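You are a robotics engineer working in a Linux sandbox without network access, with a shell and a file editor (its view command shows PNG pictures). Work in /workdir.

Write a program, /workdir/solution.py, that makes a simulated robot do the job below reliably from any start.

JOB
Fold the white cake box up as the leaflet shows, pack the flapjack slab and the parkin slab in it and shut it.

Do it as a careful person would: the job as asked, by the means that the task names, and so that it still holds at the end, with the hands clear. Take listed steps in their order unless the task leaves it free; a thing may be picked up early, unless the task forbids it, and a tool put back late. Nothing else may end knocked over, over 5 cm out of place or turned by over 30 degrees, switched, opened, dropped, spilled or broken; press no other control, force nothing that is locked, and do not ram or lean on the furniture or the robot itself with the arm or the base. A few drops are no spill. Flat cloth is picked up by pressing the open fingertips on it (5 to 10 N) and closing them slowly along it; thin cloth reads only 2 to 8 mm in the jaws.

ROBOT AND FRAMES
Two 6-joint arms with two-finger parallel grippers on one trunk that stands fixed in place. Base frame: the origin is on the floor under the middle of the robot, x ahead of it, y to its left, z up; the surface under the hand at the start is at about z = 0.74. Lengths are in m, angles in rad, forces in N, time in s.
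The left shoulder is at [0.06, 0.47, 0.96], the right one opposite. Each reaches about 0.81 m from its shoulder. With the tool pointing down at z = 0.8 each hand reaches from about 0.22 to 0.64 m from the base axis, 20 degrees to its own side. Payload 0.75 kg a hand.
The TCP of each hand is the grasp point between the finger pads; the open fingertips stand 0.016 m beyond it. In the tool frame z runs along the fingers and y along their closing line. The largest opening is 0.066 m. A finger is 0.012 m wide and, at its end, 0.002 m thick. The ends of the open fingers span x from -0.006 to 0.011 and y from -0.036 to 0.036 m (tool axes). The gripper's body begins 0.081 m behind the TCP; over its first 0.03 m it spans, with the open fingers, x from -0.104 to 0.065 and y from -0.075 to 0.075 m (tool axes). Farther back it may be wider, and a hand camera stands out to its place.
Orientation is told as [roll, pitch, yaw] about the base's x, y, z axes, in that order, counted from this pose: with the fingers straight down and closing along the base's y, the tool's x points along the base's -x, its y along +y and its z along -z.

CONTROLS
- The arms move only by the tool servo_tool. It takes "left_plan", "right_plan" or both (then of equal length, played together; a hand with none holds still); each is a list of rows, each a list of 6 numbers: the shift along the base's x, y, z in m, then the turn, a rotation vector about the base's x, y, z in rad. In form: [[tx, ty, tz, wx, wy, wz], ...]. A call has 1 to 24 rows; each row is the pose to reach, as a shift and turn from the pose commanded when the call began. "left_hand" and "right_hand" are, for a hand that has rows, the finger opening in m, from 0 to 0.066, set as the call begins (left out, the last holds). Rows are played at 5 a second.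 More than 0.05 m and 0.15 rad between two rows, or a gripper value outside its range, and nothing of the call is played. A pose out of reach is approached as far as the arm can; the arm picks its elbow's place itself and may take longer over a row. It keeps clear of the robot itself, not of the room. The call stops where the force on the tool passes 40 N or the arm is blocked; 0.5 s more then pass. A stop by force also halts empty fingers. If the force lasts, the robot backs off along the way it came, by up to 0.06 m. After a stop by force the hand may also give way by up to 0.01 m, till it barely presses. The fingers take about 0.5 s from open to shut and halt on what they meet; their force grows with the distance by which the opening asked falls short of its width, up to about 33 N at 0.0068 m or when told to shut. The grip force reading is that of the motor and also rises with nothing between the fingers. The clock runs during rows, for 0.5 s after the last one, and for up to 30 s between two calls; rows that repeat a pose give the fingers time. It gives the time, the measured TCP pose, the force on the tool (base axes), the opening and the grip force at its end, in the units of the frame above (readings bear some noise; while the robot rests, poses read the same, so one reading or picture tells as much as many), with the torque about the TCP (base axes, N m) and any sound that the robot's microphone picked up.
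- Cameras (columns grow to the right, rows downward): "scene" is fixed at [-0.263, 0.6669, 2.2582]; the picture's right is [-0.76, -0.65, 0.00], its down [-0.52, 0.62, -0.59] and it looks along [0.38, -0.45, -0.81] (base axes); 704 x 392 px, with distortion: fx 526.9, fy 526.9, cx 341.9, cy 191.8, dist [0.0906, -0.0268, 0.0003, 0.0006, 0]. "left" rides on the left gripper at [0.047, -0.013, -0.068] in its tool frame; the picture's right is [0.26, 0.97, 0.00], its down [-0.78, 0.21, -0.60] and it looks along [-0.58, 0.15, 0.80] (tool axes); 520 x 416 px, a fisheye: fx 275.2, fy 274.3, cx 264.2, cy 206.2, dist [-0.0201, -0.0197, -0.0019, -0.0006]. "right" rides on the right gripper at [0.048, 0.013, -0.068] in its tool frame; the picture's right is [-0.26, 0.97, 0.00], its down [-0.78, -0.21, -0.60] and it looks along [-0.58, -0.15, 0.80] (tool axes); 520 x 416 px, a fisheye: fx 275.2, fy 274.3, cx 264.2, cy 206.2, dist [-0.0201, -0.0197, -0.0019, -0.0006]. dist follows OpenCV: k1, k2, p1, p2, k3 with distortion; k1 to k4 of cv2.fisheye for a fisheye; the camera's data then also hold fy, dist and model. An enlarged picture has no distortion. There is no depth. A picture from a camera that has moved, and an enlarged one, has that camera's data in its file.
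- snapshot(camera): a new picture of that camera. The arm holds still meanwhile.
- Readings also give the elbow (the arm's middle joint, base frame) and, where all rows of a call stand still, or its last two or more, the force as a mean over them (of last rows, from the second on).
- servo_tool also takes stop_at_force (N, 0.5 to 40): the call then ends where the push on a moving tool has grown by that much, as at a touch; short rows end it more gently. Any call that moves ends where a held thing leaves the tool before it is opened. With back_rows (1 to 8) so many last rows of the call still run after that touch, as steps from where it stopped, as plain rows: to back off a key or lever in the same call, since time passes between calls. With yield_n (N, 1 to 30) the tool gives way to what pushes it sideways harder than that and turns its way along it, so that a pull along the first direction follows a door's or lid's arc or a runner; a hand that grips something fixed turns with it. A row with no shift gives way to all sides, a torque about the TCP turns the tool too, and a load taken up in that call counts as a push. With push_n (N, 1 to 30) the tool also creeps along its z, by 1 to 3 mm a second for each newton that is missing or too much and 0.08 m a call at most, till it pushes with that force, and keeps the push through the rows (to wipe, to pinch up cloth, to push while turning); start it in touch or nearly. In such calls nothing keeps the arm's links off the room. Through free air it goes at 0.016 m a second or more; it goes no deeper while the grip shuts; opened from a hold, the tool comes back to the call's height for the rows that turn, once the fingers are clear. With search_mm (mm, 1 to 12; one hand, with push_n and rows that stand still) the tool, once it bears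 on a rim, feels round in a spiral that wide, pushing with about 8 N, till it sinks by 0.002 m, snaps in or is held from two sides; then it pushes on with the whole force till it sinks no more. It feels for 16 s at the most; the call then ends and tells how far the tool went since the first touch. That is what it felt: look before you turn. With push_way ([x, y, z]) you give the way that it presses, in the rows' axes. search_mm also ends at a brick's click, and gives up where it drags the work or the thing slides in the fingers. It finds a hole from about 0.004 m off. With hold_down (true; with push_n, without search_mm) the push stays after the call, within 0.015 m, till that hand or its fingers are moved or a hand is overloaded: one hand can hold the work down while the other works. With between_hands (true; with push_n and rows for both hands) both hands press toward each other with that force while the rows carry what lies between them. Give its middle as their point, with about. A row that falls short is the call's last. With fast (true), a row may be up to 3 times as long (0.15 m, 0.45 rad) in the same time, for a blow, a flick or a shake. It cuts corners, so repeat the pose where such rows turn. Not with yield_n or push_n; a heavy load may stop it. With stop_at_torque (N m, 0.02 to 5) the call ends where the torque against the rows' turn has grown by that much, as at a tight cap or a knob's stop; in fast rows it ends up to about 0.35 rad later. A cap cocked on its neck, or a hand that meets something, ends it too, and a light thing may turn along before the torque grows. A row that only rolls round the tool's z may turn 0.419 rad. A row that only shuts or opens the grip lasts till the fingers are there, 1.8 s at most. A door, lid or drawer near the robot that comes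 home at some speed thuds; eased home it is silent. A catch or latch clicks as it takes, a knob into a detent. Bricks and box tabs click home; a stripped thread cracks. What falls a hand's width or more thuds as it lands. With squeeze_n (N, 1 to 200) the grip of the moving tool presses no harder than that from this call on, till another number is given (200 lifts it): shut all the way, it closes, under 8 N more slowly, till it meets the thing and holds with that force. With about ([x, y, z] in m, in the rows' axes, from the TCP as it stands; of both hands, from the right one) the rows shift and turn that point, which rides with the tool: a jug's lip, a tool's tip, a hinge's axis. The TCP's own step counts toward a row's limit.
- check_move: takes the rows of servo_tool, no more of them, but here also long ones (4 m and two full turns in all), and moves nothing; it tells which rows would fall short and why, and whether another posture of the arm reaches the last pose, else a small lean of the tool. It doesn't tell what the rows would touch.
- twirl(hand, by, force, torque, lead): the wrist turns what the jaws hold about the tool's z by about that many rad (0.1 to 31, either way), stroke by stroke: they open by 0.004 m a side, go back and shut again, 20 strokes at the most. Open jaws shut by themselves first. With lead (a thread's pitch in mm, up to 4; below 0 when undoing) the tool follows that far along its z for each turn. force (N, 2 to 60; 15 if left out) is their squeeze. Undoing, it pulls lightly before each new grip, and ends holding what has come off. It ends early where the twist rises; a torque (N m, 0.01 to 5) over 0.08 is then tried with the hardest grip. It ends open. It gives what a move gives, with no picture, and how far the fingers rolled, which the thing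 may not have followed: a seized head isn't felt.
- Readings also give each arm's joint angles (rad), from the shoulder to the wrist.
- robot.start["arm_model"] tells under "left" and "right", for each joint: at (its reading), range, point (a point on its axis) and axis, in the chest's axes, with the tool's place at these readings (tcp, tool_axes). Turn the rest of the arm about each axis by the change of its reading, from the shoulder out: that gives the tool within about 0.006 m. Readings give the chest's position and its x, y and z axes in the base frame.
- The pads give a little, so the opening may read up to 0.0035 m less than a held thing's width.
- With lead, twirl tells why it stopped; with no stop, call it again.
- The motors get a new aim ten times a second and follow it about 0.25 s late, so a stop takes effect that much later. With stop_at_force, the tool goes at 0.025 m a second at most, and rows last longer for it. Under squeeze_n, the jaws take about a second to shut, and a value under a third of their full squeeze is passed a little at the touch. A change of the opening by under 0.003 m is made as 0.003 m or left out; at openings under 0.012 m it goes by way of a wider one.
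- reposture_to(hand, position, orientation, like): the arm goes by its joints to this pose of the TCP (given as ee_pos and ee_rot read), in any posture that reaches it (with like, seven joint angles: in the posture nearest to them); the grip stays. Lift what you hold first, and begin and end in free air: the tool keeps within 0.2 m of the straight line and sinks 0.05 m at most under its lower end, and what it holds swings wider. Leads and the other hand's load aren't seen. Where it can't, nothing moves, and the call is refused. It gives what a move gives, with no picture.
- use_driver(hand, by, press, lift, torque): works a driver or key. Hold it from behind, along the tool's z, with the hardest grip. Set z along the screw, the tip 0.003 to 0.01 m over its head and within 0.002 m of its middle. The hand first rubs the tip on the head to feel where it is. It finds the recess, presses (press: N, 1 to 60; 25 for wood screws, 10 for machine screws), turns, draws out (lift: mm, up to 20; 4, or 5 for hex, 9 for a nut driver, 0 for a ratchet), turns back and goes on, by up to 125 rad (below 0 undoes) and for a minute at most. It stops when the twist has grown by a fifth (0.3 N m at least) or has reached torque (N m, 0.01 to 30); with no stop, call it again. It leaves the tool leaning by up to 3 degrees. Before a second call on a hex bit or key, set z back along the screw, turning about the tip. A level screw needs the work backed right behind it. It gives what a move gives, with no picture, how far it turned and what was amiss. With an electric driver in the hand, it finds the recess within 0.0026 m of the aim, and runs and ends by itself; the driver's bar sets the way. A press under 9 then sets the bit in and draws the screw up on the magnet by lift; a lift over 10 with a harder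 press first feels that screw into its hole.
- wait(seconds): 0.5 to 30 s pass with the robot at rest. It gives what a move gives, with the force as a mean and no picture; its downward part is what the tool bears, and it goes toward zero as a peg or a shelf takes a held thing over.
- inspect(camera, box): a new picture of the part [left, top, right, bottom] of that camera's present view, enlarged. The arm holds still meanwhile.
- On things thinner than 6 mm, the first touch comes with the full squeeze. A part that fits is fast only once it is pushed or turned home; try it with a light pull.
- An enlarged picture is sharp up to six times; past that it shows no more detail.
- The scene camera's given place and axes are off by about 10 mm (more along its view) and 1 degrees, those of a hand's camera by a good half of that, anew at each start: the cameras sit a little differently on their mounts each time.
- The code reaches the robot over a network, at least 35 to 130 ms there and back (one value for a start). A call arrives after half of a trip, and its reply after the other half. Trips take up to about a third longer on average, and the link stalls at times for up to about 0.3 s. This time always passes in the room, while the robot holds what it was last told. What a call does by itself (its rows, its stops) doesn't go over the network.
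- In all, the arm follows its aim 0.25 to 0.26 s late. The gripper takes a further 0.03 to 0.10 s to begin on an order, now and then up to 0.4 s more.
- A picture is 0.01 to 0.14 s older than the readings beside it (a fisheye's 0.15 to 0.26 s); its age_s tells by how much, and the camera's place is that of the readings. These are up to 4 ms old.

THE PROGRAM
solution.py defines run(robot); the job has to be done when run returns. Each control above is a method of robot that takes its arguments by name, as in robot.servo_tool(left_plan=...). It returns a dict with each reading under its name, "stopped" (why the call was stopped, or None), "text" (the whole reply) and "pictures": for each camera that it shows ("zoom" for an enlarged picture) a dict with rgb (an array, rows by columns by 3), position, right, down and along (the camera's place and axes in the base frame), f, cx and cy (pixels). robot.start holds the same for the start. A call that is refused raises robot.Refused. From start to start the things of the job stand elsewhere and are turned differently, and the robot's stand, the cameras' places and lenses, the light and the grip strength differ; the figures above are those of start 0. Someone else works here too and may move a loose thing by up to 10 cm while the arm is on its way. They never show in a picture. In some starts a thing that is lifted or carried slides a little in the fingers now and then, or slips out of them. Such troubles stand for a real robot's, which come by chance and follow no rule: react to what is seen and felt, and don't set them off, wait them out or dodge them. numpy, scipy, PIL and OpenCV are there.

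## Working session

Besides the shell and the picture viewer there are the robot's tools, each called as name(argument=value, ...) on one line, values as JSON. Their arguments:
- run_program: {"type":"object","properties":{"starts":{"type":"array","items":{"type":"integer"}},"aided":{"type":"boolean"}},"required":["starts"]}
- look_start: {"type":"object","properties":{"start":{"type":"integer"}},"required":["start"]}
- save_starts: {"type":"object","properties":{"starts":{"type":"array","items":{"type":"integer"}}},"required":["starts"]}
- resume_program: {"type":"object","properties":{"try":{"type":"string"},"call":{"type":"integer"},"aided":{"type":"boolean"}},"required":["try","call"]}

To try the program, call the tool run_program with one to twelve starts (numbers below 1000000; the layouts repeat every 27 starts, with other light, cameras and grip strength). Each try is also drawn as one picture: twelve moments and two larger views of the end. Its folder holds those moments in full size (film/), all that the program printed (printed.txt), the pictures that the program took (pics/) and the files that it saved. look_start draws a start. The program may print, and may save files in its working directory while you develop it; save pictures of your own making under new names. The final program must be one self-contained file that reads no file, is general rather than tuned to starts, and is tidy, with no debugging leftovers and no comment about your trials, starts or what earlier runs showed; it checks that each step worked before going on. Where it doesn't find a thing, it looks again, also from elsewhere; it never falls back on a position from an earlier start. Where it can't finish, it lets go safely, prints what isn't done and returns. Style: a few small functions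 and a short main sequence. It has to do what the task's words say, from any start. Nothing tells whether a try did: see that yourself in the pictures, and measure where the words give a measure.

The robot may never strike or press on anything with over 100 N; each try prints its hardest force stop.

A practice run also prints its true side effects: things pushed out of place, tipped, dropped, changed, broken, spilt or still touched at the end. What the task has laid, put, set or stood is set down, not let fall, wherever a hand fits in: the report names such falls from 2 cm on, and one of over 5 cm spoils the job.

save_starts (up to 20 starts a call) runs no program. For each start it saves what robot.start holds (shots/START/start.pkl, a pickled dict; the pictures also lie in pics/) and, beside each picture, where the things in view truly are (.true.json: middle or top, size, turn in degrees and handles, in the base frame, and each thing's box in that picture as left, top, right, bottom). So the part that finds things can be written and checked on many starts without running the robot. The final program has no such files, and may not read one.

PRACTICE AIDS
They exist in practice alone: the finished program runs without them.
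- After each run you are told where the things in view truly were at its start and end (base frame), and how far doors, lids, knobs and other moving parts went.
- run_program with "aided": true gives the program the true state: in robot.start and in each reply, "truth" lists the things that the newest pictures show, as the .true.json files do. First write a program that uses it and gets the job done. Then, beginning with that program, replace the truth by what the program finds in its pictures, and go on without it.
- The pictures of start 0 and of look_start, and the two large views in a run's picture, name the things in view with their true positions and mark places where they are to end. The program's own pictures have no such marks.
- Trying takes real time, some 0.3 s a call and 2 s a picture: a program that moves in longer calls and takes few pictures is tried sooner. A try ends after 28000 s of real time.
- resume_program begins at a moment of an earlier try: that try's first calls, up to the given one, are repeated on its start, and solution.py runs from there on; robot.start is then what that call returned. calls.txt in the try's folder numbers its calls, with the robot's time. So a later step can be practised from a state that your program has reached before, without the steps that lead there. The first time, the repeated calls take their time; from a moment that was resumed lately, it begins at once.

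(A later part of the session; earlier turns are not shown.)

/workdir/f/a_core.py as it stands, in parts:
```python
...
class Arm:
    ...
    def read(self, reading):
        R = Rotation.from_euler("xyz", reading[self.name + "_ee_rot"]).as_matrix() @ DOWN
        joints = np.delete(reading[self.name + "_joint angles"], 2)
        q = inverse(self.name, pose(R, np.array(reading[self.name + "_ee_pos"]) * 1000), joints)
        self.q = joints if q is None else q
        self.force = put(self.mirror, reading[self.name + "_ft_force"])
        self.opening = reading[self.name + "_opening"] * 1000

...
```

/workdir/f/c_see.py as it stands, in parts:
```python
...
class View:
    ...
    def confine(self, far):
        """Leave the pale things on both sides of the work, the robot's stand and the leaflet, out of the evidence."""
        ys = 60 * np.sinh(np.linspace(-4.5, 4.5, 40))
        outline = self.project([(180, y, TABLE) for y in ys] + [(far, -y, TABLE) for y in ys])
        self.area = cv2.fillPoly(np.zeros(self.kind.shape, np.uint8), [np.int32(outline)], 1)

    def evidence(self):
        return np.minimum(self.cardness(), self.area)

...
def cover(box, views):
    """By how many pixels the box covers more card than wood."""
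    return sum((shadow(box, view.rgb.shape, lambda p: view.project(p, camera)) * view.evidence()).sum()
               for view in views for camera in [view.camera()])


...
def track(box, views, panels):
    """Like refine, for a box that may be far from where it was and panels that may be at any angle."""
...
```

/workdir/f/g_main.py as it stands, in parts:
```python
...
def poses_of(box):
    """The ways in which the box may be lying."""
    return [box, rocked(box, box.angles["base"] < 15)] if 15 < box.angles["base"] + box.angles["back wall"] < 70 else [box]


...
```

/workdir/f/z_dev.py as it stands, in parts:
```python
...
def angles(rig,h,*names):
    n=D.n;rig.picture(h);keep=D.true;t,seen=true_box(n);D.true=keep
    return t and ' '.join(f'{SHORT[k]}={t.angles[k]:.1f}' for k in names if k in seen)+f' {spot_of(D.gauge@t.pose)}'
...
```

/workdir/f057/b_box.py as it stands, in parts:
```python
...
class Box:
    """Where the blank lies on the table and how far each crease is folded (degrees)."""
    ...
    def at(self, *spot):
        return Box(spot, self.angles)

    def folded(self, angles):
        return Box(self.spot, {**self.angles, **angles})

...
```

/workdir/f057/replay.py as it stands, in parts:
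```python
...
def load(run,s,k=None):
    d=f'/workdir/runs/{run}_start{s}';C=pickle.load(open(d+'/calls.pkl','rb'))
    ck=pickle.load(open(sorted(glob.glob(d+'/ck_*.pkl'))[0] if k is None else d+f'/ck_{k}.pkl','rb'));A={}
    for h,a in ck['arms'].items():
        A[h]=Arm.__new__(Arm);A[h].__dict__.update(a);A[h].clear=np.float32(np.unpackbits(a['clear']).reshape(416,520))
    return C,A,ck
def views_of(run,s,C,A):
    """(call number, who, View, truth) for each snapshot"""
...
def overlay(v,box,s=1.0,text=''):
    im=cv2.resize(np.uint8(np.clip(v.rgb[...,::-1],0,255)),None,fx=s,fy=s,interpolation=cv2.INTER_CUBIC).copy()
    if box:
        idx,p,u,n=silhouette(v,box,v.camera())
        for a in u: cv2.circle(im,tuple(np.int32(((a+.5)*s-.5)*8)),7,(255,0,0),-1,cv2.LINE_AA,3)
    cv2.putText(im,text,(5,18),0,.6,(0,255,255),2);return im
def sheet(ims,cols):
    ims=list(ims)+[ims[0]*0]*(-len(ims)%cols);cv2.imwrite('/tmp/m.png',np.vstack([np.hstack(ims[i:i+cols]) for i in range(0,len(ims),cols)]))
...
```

```bash
cd /workdir/f; cat z_dev.py; cat replay.py; tail -20 ../runs/058_start45/printed.txt; ls ../runs/058_start45 ../runs/058_start45/pics | tail -40
```

```text
import pickle,base64,traceback,sys,time
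np.set_printoptions(precision=1,suppress=True,linewidth=220)
LOC={'':(0,0),'left lid wing':(-95.3,199.4),'right lid wing':(95.3,199.4),'lid':(0,196.3),'left back ear':(-105.4,100.3),'right back ear':(105.4,100.3),'back wall':(0,100.8),'lid flap':(0,287.2),'right front ear':(105.5,-102.3),'left front ear':(-105.5,-102.3),'front wall':(0,-100.8),'left side':(-105.7,0),'right side':(105.7,0),'wall top':(0,-128.1),'inner wall':(0,-155.1)}
NAMES={'far side':'right side','near side':'left side','far front ear':'right front ear','near front ear':'left front ear','far back ear':'right back ear','near back ear':'left back ear','far wing':'right lid wing','near wing':'left lid wing','flap':'lid flap','base':''}
SHORT={n:''.join(w[0] for w in n.split()).upper() if ' ' in n else n for n in PANELS};SHORT.update({'front wall':'front','back wall':'back','wall top':'top','inner wall':'inner'})
class D: t0=time.time();n=0;t=0;log=open('log.txt','w');seen={};true=None;gauge=np.eye(4);mirrored=False;calls=[];rig=None
def say(*a): print(D.n,*a,file=D.log);D.log.flush()
class Spy:
    def __init__(s,robot): s.robot=robot;s.start=robot.start;s.Refused=robot.Refused
    def __getattr__(s,name):
        def f(**k):
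            D.n+=1
            if time.time()-D.t0>60*globals().get('CAP',150): raise TimeoutError('cap')
            try: r=getattr(s.robot,name)(**k)
            except s.Refused as e: say('  REFUSED',name,str(e)[:70]);raise
            D.t=r.get('time',D.t);who=[f.name for f in traceback.extract_stack()[-9:-1] if f.name not in ('call','play','move','move_both','f','<lambda>','run','play_','_','<genexpr>','carry_out','wrapped_')]
            D.calls.append((D.n,name,who,{a:b for a,b in k.items() if 'plan' not in a},{a:b for a,b in r.items() if a not in('pictures','text')}))
            if name in('snapshot','inspect'):
                for t in r.get('truth',[]): D.seen[t['name']]=(D.n,t)
            elif name=='servo_tool':
                extra=[l[:160] for l in r['text'].split('\n') if not l.startswith(('time','left_','right_','chest','left joints','right joints','stops so far'))]
                if extra: say('  NOTE',who[-2:],extra)
            return r
        return f
def true_box(since):
    """true state in the program's world"""
    T={k[15:]:t for k,(n,t) in D.seen.items() if n>since and k.startswith('white')}
    def key(n):
        k=NAMES.get(n,n)
        return k.replace('right','X').replace('left','right').replace('X','left') if D.mirrored else k
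    old=D.true.angles if D.true else dict.fromkeys(PANELS,0.)
    now={n:T[key(n)]['now'] for n in PANELS if n!='base' and 'now' in T.get(key(n),{})}
    ang={**old,'back wall':old['back wall']+old['base'],'base':0,**now}
    N=[n for n in PANELS if 'centre' in T.get(key(n),{})]
    if len(N)<3: return None,[]
    free=[n for n in PANELS if n!='base' and n not in now and any(n in (PANELS[m][0],PANELS[m][0] and PANELS[PANELS[m][0]][0]) for m in N)]
    B=np.array([T[key(n)]['centre'] for n in N])*1000*(1,-1 if D.mirrored else 1,1)
    def fit(x):
        b0=Box((0,0,0),{**ang,**dict(zip(free,x))});A=np.array([put(b0.place(n),(*LOC[NAMES.get(n,n)],1.5)) for n in N])-(0,0,TABLE)
        R=Rotation.align_vectors(B-B.mean(0),A-A.mean(0))[0].as_matrix();P=pose(R,B.mean(0)-R@A.mean(0));return P,(put(P,A)-B).ravel()
    x=np.array([ang[n] for n in free],float)
    if free: x=min((least_squares(lambda y:np.r_[fit(y)[1],(y-x)*.01],x0,diff_step=1e-3) for x0 in (x+.1,x*0+85)),key=lambda r:r.cost).x
    ang.update(zip(free,x));P=fit(x)[0];R=P[:3,:3]
    tilt=-np.degrees(np.arcsin(R[2,1]));tilt*=abs(tilt)>3;yaw=spot_of(P)[2];c=put(P,(0,76.5,1.5))
    ang.update({'base':tilt,'back wall':ang['back wall']-tilt})
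    D.true=Box((*(c[:2]-76.5*rz(np.radians(yaw))[:2,1]),yaw),ang);return D.true,list(now)+free+['base']
def hook(name):
    def deco(f):
        g=globals()[name];globals()[name]=lambda *a,**k:f(g,*a,**k)
    return deco
@hook('survey')
def _(f,rig):
    b=f(rig);D.mirrored=rig.arms['left'].name!='left';t,_=true_box(0)
    if t: D.gauge=b.pose@inv(t.pose)
    say('survey',b.spot,'M'*D.mirrored,t and b.spot-t.spot,'edge',rig.edge);return b
@hook('track')
def _(f,*a): r=f(*a);D.found[id(r[0])]=r[1];return r
D.found={}
@hook('look')
def _(f,rig,g,panels=()):
    n=D.n;old=D.true.angles if D.true else {};b=f(rig,g,panels);t,seen=true_box(n)
    show=[k for k in PANELS if k in panels or t and abs(t.angles[k]-old.get(k,0))>2.5]
    say(' look',b.spot.round(),'%.2f'%D.found.get(id(b),0),*(['err',b.spot-spot_of(D.gauge@t.pose)] if t else []),*[f"{SHORT[k]}={b.angles[k]:.0f}"+(f"/{t.angles[k]:.0f}" if k in seen else '') for k in show]);return b
@hook('glance')
def _(f,rig,h,g):
    n=D.n;b=f(rig,h,g);keep=D.true;t,seen=true_box(n);D.true=keep
    say(' glance',*(['err',b.spot-spot_of(D.gauge@t.pose),'goal err',g.spot-spot_of(D.gauge@t.pose)] if t else [b.spot-g.spot]));return b
@hook('let_go')
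def _(f,rig):
    e=sys.exc_info();say(' FAILED',repr(e[1])[:150],[x.name for x in traceback.extract_tb(e[2]) if x.name not in('_','<lambda>')][1:]);f(rig)
@hook('sight_slabs')
def _(f,rig,names): r=f(rig,names);say(' slabs',*[v.round() for v in r.values()]);return r
def note(rig,h,tag,box=None,part=TIP):
    a=rig.arms[h];R=box.pose[:3,:3].T if box else np.eye(3)
    say('   ',tag,h[0],*([put(inv(box.pose)@a.tool(),part)] if box else []),'lag',R@a.lag(part),'F',R@a.force,'w %.1f'%a.opening)
def angles(rig,h,*names):
    n=D.n;rig.picture(h);keep=D.true;t,seen=true_box(n);D.true=keep
    return t and ' '.join(f'{SHORT[k]}={t.angles[k]:.1f}' for k in names if k in seen)+f' {spot_of(D.gauge@t.pose)}'
DETAIL=globals().get('DETAIL',('right_front_wall','fold_back_wall','shut_lid','raise_lid','tuck_flap'))
D.detail=open('detail.txt','w');_play=Rig.play
def play_(rig,tracks,*a,**k):
    _play(rig,tracks,*a,**k);st=traceback.extract_stack();who=[f.name for f in st]
    hit=[f for f in st if f.name in DETAIL]
    if hit and not {'come','park','settle','go_on'}&set(who):
        h=list(tracks)[-1];n=D.n;rig.picture(h);keep=D.true;t,seen=true_box(n);D.true=keep
        P=inv(D.gauge@t.pose) if t else np.eye(4)
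        print(n,hit[-1].name,hit[-1].lineno,*[f"{g[0]}{put(P@rig.arms[g].tool(),TIP).round()} F{(P[:3,:3]@rig.arms[g].force).round()} w{rig.arms[g].opening:.0f}" for g in tracks],*([spot_of(D.gauge@t.pose).round()]+[f'{SHORT[k]}={t.angles[k]:.0f}' for k in seen if abs(t.angles[k]-D.last.get(k,0))>2] if t else []),file=D.detail);D.detail.flush()
        if t: D.last.update({k:t.angles[k] for k in seen if abs(t.angles[k]-D.last.get(k,0))>2})
        D.count[hit[-1].name]=D.count.get(hit[-1].name,0)+1
        if (hit[-1].name,D.count[hit[-1].name]) in D.inject: raise Failed('injected')
D.count={};D.inject=[]
Rig.play=play_;D.last={}
def checkpoint(rig,box,k):
    d=dict(k=k,n=D.n,rig=(rig.edge,rig.clicks),box=(box.spot,box.angles),arms={h:{**a.__dict__,'clear':np.packbits(a.clear>0)} for h,a in rig.arms.items()},D=(D.gauge,D.mirrored,D.true and (D.true.spot,D.true.angles)))
    pickle.dump(d,open(f'ck_{k}.pkl','wb'));pickle.dump(D.calls,open('calls.pkl','wb'))
def run(robot):
    import zlib
    rig=D.rig=Rig(Spy(robot));first=0;t0=time.time();D.inject=globals().get('INJECT',{}).get(round(robot.start['right_ee_pos'][0]*1e4),[])
    try:
        if 'RESUME' in globals():
            d=pickle.loads(zlib.decompress(base64.b64decode(RESUME)));first,D.n,box=d['k'],d['n'],Box(*d['box']);D.gauge,D.mirrored,t=d['D'];rig.edge,rig.clicks=d.get('rig',(0,2*(first>5)));D.true=t and Box(*t)
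            for h,a in d['arms'].items(): rig.arms[h].__dict__.update(a);rig.arms[h].clear=np.float32(np.unpackbits(a['clear']).reshape(416,520))
        else: box=survey(rig)
        for k,(what,*step) in list(enumerate(STEPS))[first:globals().get('STOP')]:
            checkpoint(rig,box,k);say(f'== {k} {what} t={D.t:.0f} min={(time.time()-t0)/60:.0f}');box=carry_out(rig,box,*step)
        checkpoint(rig,box,k+1);say('DONE','t=%.0f real=%.0f'%(D.t,time.time()-t0))
    except Exception as e:
        say('GAVE UP',repr(e),'' if isinstance(e,Failed) else traceback.format_exc()[-600:])
    pickle.dump(D.calls,open('calls.pkl','wb'))
import sys,pickle,glob,os,json,time
for m in ('a_core','b_box','c_see','d_moves','e_steps','g_main'): exec(open(f'/workdir/f/{m}.py').read())
np.set_printoptions(precision=1,suppress=True,linewidth=220)
def load(run,s,k=None):
    d=f'/workdir/runs/{run}_start{s}';C=pickle.load(open(d+'/calls.pkl','rb'))
    ck=pickle.load(open(sorted(glob.glob(d+'/ck_*.pkl'))[0] if k is None else d+f'/ck_{k}.pkl','rb'));A={}
    for h,a in ck['arms'].items():
        A[h]=Arm.__new__(Arm);A[h].__dict__.update(a);A[h].clear=np.float32(np.unpackbits(a['clear']).reshape(416,520))
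    return C,A,ck
def views_of(run,s,C,A):
    """(call number, who, View, truth) for each snapshot"""
    d=f'/workdir/runs/{run}_start{s}/pics';files=sorted(glob.glob(d+'/*.json'),key=lambda f:int(os.path.basename(f).split('_')[0]));files=[f for f in files if not os.path.basename(f).startswith('000')]
    shots=[c for c in C if c[1]=='snapshot'];files=files[-len(shots):];k=0;out=[]
    for n,name,who,kw,r in C:
        if 'left_ee_pos' in r:
            for a in A.values(): a.read(r)
        if name=='snapshot':
            data=json.load(open(files[k]));data['rgb']=cv2.imread(files[k][:-4]+'png')[...,::-1];k+=1
            arm=[a for a in A.values() if a.name==kw['camera']][0];out.append((n,who,View(arm,data),r.get('truth',[])))
    return out
def overlay(v,box,s=1.0,text=''):
    im=cv2.resize(np.uint8(np.clip(v.rgb[...,::-1],0,255)),None,fx=s,fy=s,interpolation=cv2.INTER_CUBIC).copy()
    if box:
        idx,p,u,n=silhouette(v,box,v.camera())
        for a in u: cv2.circle(im,tuple(np.int32(((a+.5)*s-.5)*8)),7,(255,0,0),-1,cv2.LINE_AA,3)
    cv2.putText(im,text,(5,18),0,.6,(0,255,255),2);return im
def sheet(ims,cols):
    ims=list(ims)+[ims[0]*0]*(-len(ims)%cols);cv2.imwrite('/tmp/m.png',np.vstack([np.hstack(ims[i:i+cols]) for i in range(0,len(ims),cols)]))
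def trace(run,s,a,b,box,hand,part=lambda arm:TIP,k=None,only=''):
    C,A,ck=load(run,s,k);P=inv(on_table(*box))
    for n,name,who,kw,r in C:
        if a<=n<=b and 'left_ee_pos' in r and only in '/'.join(who):
            for h in A: A[h].read(r)
            print(n,'%.0f'%r['time'],'/'.join(who[-2:]),*[f"{h[0]} {put(P@A[h].tool(),part(A[h]) if h==hand else TIP)} F{(P[:3,:3]@A[h].force).round()} w{A[h].opening:.1f}" for h in (hand,other(hand))])
693_right.json
693_right.png
695_right.json
695_right.png
697_left.json
697_left.png
699_right.json
699_right.png
701_right.json
701_right.png
703_right.json
703_right.png
705_left.json
705_left.png
708_left.json
708_left.png
710_left.json
710_left.png
716_left.json
716_left.png
717_right.json
717_right.png
720_right.json
720_right.png
727_left.json
727_left.png
728_right.json
728_right.png
731_right.json
731_right.png
738_left.json
738_left.png
739_right.json
739_right.png
742_right.json
742_right.png
750_left.json
750_left.png
751_right.json
751_right.png
```

```bash
cd /workdir/f; cat > /tmp/a.py <<'E'
exec(open('/workdir/f/replay.py').read())
ims=[]
for s in (45,47,5):
    C,A,ck=load('058',s,13)
    V=views_of('058',s,C,A)
    first=[c[0] for c in C if c[1]=='snapshot' and 'look' in c[2] and c[0]>ck['n']]
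    print(s,ck['box'][0],ck['rig'],first)
    for n,who,v,t in V:
        if n in first[:4]: ims.append(overlay(v,Box(*ck['box']).folded({'back wall':89,'lid':91}),0.9,f'{s} {n}'))
sheet(ims,4)
E
python3 /tmp/a.py
```

```text
45 [347.8 -12.6  -0.7] (np.float64(246.0), 2) [659, 660, 670, 671, 681, 682, 692, 693]
47 [389.8 -15.7  -1.2] (np.float64(300.0), 2) [683, 684, 694, 695, 706, 707, 718, 719]
5 [354.4 -18.8  -0.5] (np.float64(266.0), 2) [637, 638, 648, 649, 659, 660, 670, 671]
```

View /tmp/m.png

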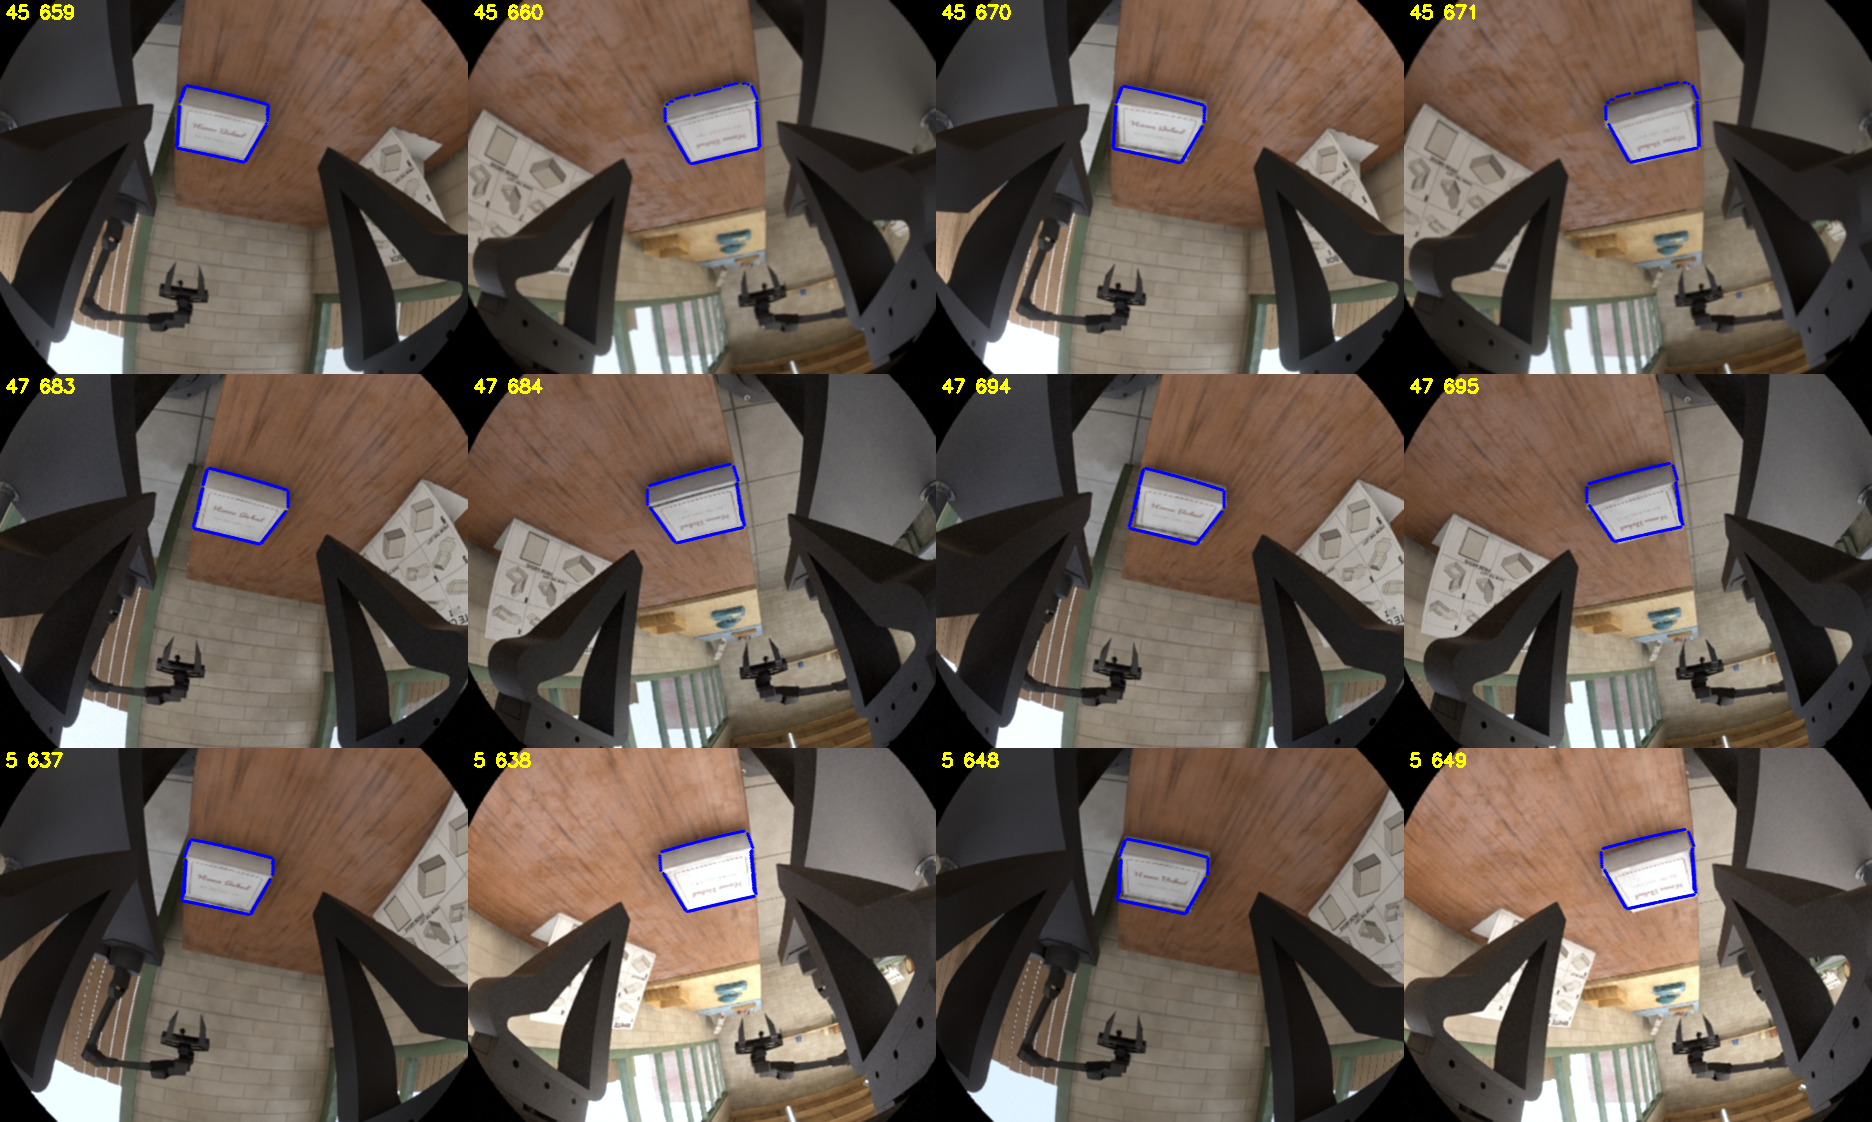

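```bash
cd /workdir/f; cat reg.py; cat > /tmp/a.py <<'E'
exec(open('/workdir/f/replay.py').read())
ims=[]
for s in (45,47,5):
    C,A,ck=load('058',s,13)
    V=views_of('058',s,C,A)
    first=[c[0] for c in C if c[1]=='snapshot' and 'look' in c[2] and c[0]>ck['n']]
    views=[v for n,who,v,t in V if n in first[:2]]
    box=Box(*ck['box']);done=box.folded({'back wall':89,'lid':91});least={"back wall": 80, "lid": 82}
    sprung=box.folded({k:.6*done.angles[k] for k in least})
    for v in views: v.confine(500)
    for g in (done,box,sprung):
        b,f=track(g,views,least);print(s,b.spot,'%.2f'%f,[round(b.angles[k]) for k in ('base',*least)],cover(b,views))
        ims.append(overlay(views[0],b,.9))
    ims.append(cv2.resize(np.uint8(cv2.cvtColor(np.float32(views[0].evidence()*127+127),cv2.COLOR_GRAY2BGR)),None,fx=.9,fy=.9))
sheet(ims,4)
E
python3 /tmp/a.py
```

```text
exec(open('/workdir/f/replay.py').read())
cv2.setNumThreads(1)
run=sys.argv[1];rng=np.random.default_rng(0)
for s in sys.argv[2:]:
    C,A,ck=load(run,s,0);V={v[0]:v[2] for v in views_of(run,s,C,A)};prev=None;out=[]
    for k in range(1,15):
        f=f'/workdir/runs/{run}_start{s}/ck_{k}.pkl'
        if not os.path.exists(f): break
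        ck=pickle.load(open(f,'rb'));b=Box(*ck['box']);vs=[V[ck['n']-1],V[ck['n']]];what,_,_,_,folds,least=STEPS[k-1]
        a=rng.uniform(0,6.3);o=[]
        for d in (vec(6,-6,2),vec(90*np.cos(a),90*np.sin(a),10)):
            old=(prev or b).at(*(b.spot+d));[v.confine(max(500,old.spot[0]+70)) for v in vs];G=poses_of(old.folded(folds))+[old]*bool(folds)
            R=[track(g,vs,least) for g in G];R=[r for r in R if r[1]>.45]
            if not R: o.append('LOST');continue
            r,fd=R[np.argmax([cover(r[0],vs)-80*j for j,r in enumerate(R)])];e=np.abs(r.spot-b.spot).max();da={n:round(r.angles[n]-b.angles[n]) for n in PANELS if abs(r.angles[n]-b.angles[n])>8}
            if e>3 or da or fd<.55: o.append(f'e{e:.0f} f{fd:.2f} {da}')
        if o: out.append(f'{k}:{o}')
        prev=b
    print(s,*out,flush=True)
45 [348.2 -15.4  -1. ] 0.96 [0, 93, 92] 12094.432
45 [345.  -19.4  86. ] 0.46 [0, -3, 0] 12666.45
45 [268.8 -30.1  28. ] 0.11 [0, 4, 0] 8474.096
47 [391.2 -18.5  -0.5] 0.95 [0, 91, 92] 11333.282
47 [390.  -18.9  88.8] 0.59 [0, 5, 0] 15604.394
47 [311.8   2.7  62.6] 0.15 [0, 51, 60] 11571.086
5 [354.2 -18.4  -0.9] 0.94 [0, 92, 93] 12277.233
5 [355.8 -19.5  88.7] 0.58 [0, 2, 0] 14648.39
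5 [283.8  -7.3  73.1] 0.24 [0, 19, 103] 10848.398
```

View /tmp/m.png

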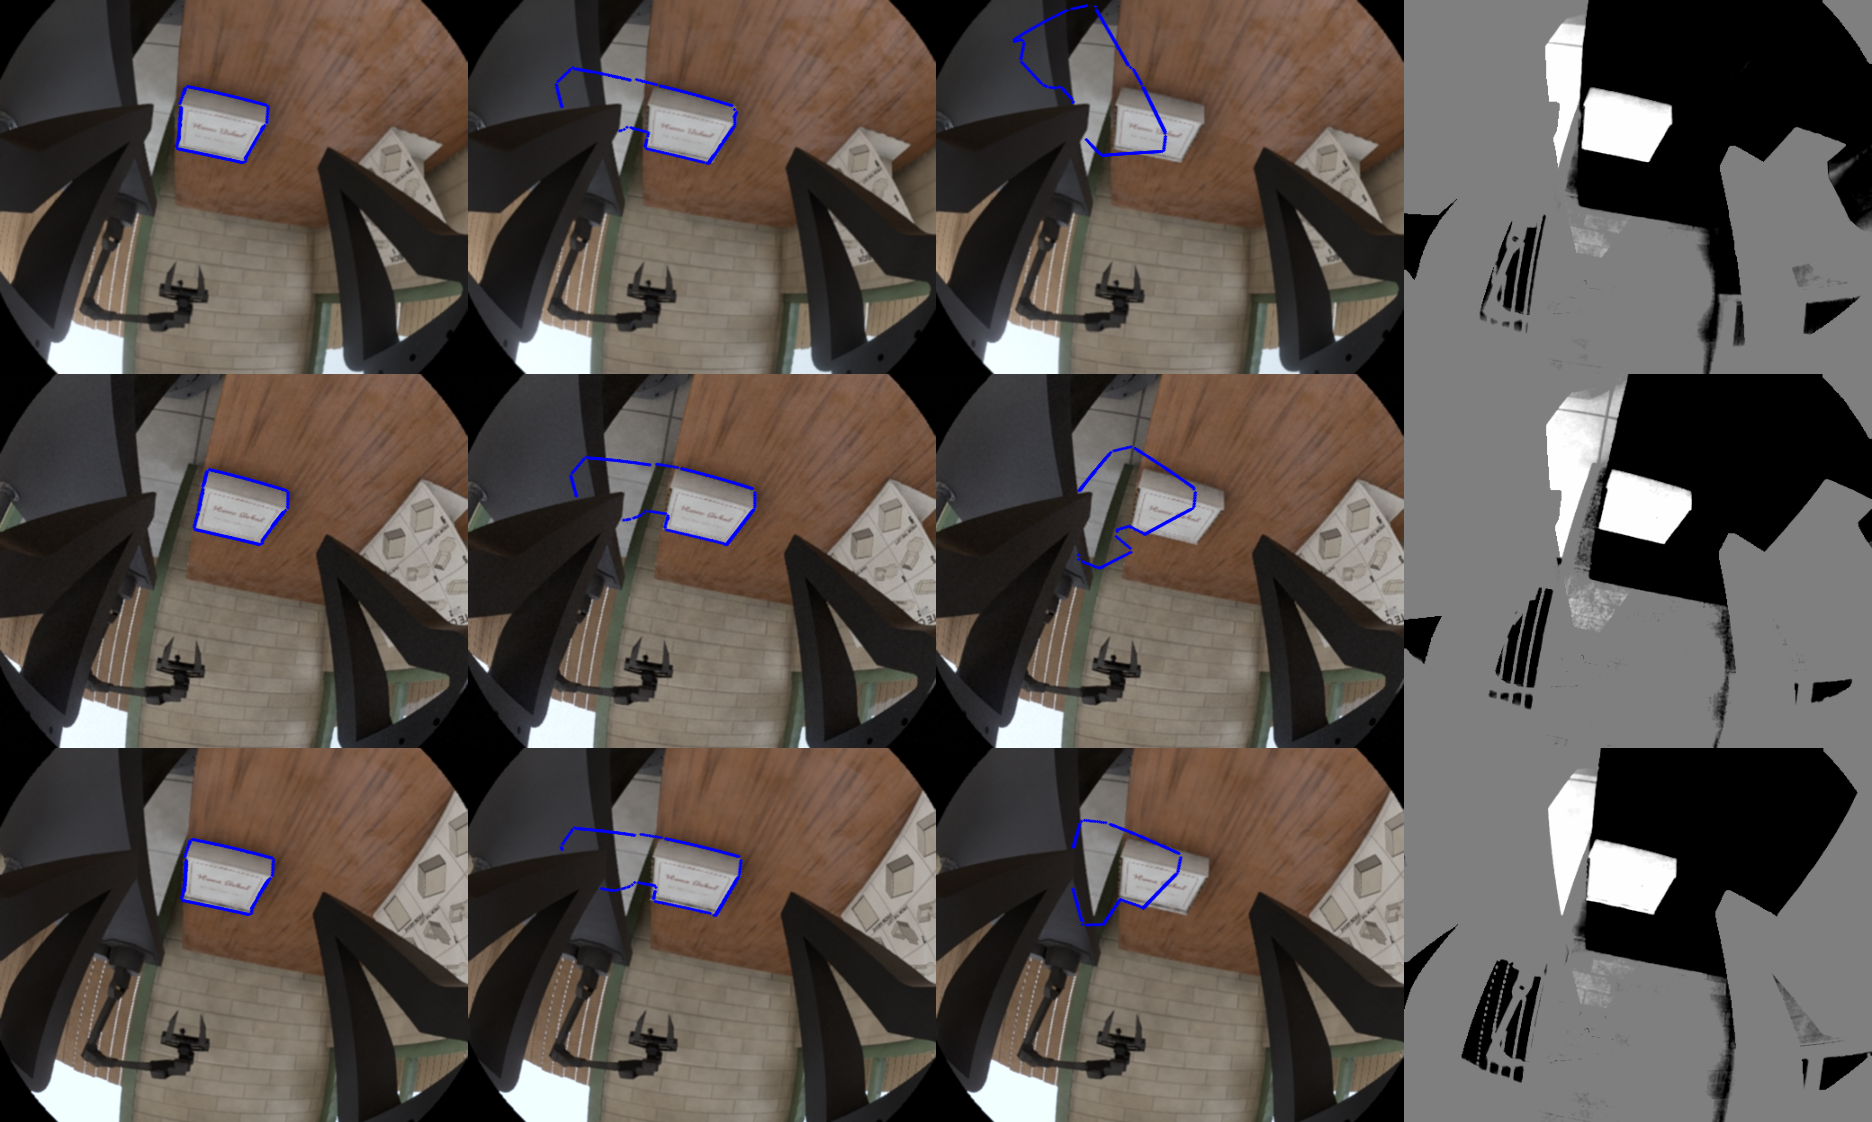

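```bash
cd /workdir/f; cat > /tmp/a.py <<'E'
exec(open('/workdir/f/replay.py').read())
ims=[]
for s in (1,13,19,21):
    C,A,ck=load('058',s,10)
    ck2=pickle.load(open(f'/workdir/runs/058_start{s}/ck_11.pkl','rb'))
    V={v[0]:v[2] for v in views_of('058',s,C,A)}
    views=[V[ck2['n']-1],V[ck2['n']]]
    box=Box(*ck['box']).at(373,-152,0);done=box.folded({'flap':65});least={"flap": 48}
    for v in views: v.confine(500)
    for g in poses_of(done):
        b,f=track(g,views,least);print(s,b.spot,'%.2f'%f,[round(b.angles[k]) for k in ('base','back wall','lid',*least)],cover(b,views), ck2['D'][2][0],[round(ck2['D'][2][1][k]) for k in ('base','back wall','lid',*least)])
        for v in views: ims.append(overlay(v,b,1.8)[40:400,200:700])
sheet(ims,4)
E
python3 /tmp/a.py
```

```text
1 [ 377.8 -174.8    0.2] 0.60 [44, 0, 0, 64] 17116.506 [ 381.5 -155.9    1. ] [39, 0, 0, 66]
1 [ 371.3 -302.1   -2.7] 0.30 [0, 40, 0, 77] -3836.2363 [ 381.5 -155.9    1. ] [39, 0, 0, 66]
13 [ 372.  -174.8   -0.2] 0.73 [44, 0, 0, 71] 16204.705 [ 367.3 -159.     0.5] [40, 0, 0, 68]
13 [396.4 -90.7  55.1] 0.11 [0, 37, 0, 73] 5344.0947 [ 367.3 -159.     0.5] [40, 0, 0, 68]
19 [ 373.2 -174.     0. ] 0.66 [45, 0, 0, 79] 17159.674 [ 369.8 -149.3    0.7] [39, -2, 2, 70]
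19 [ 360.3 -325.7   -3.8] 0.36 [0, 39, 0, 42] -3167.6748 [ 369.8 -149.3    0.7] [39, -2, 2, 70]
21 [ 374.1 -159.4   -0.4] 0.78 [43, 0, 0, 62] 15715.919 [ 371.4 -144.8    1.2] [40, 1, -1, 66]
21 [400.7 -70.5  52.2] 0.10 [0, 43, 0, 104] 5262.582 [ 371.4 -144.8    1.2] [40, 1, -1, 66]
```

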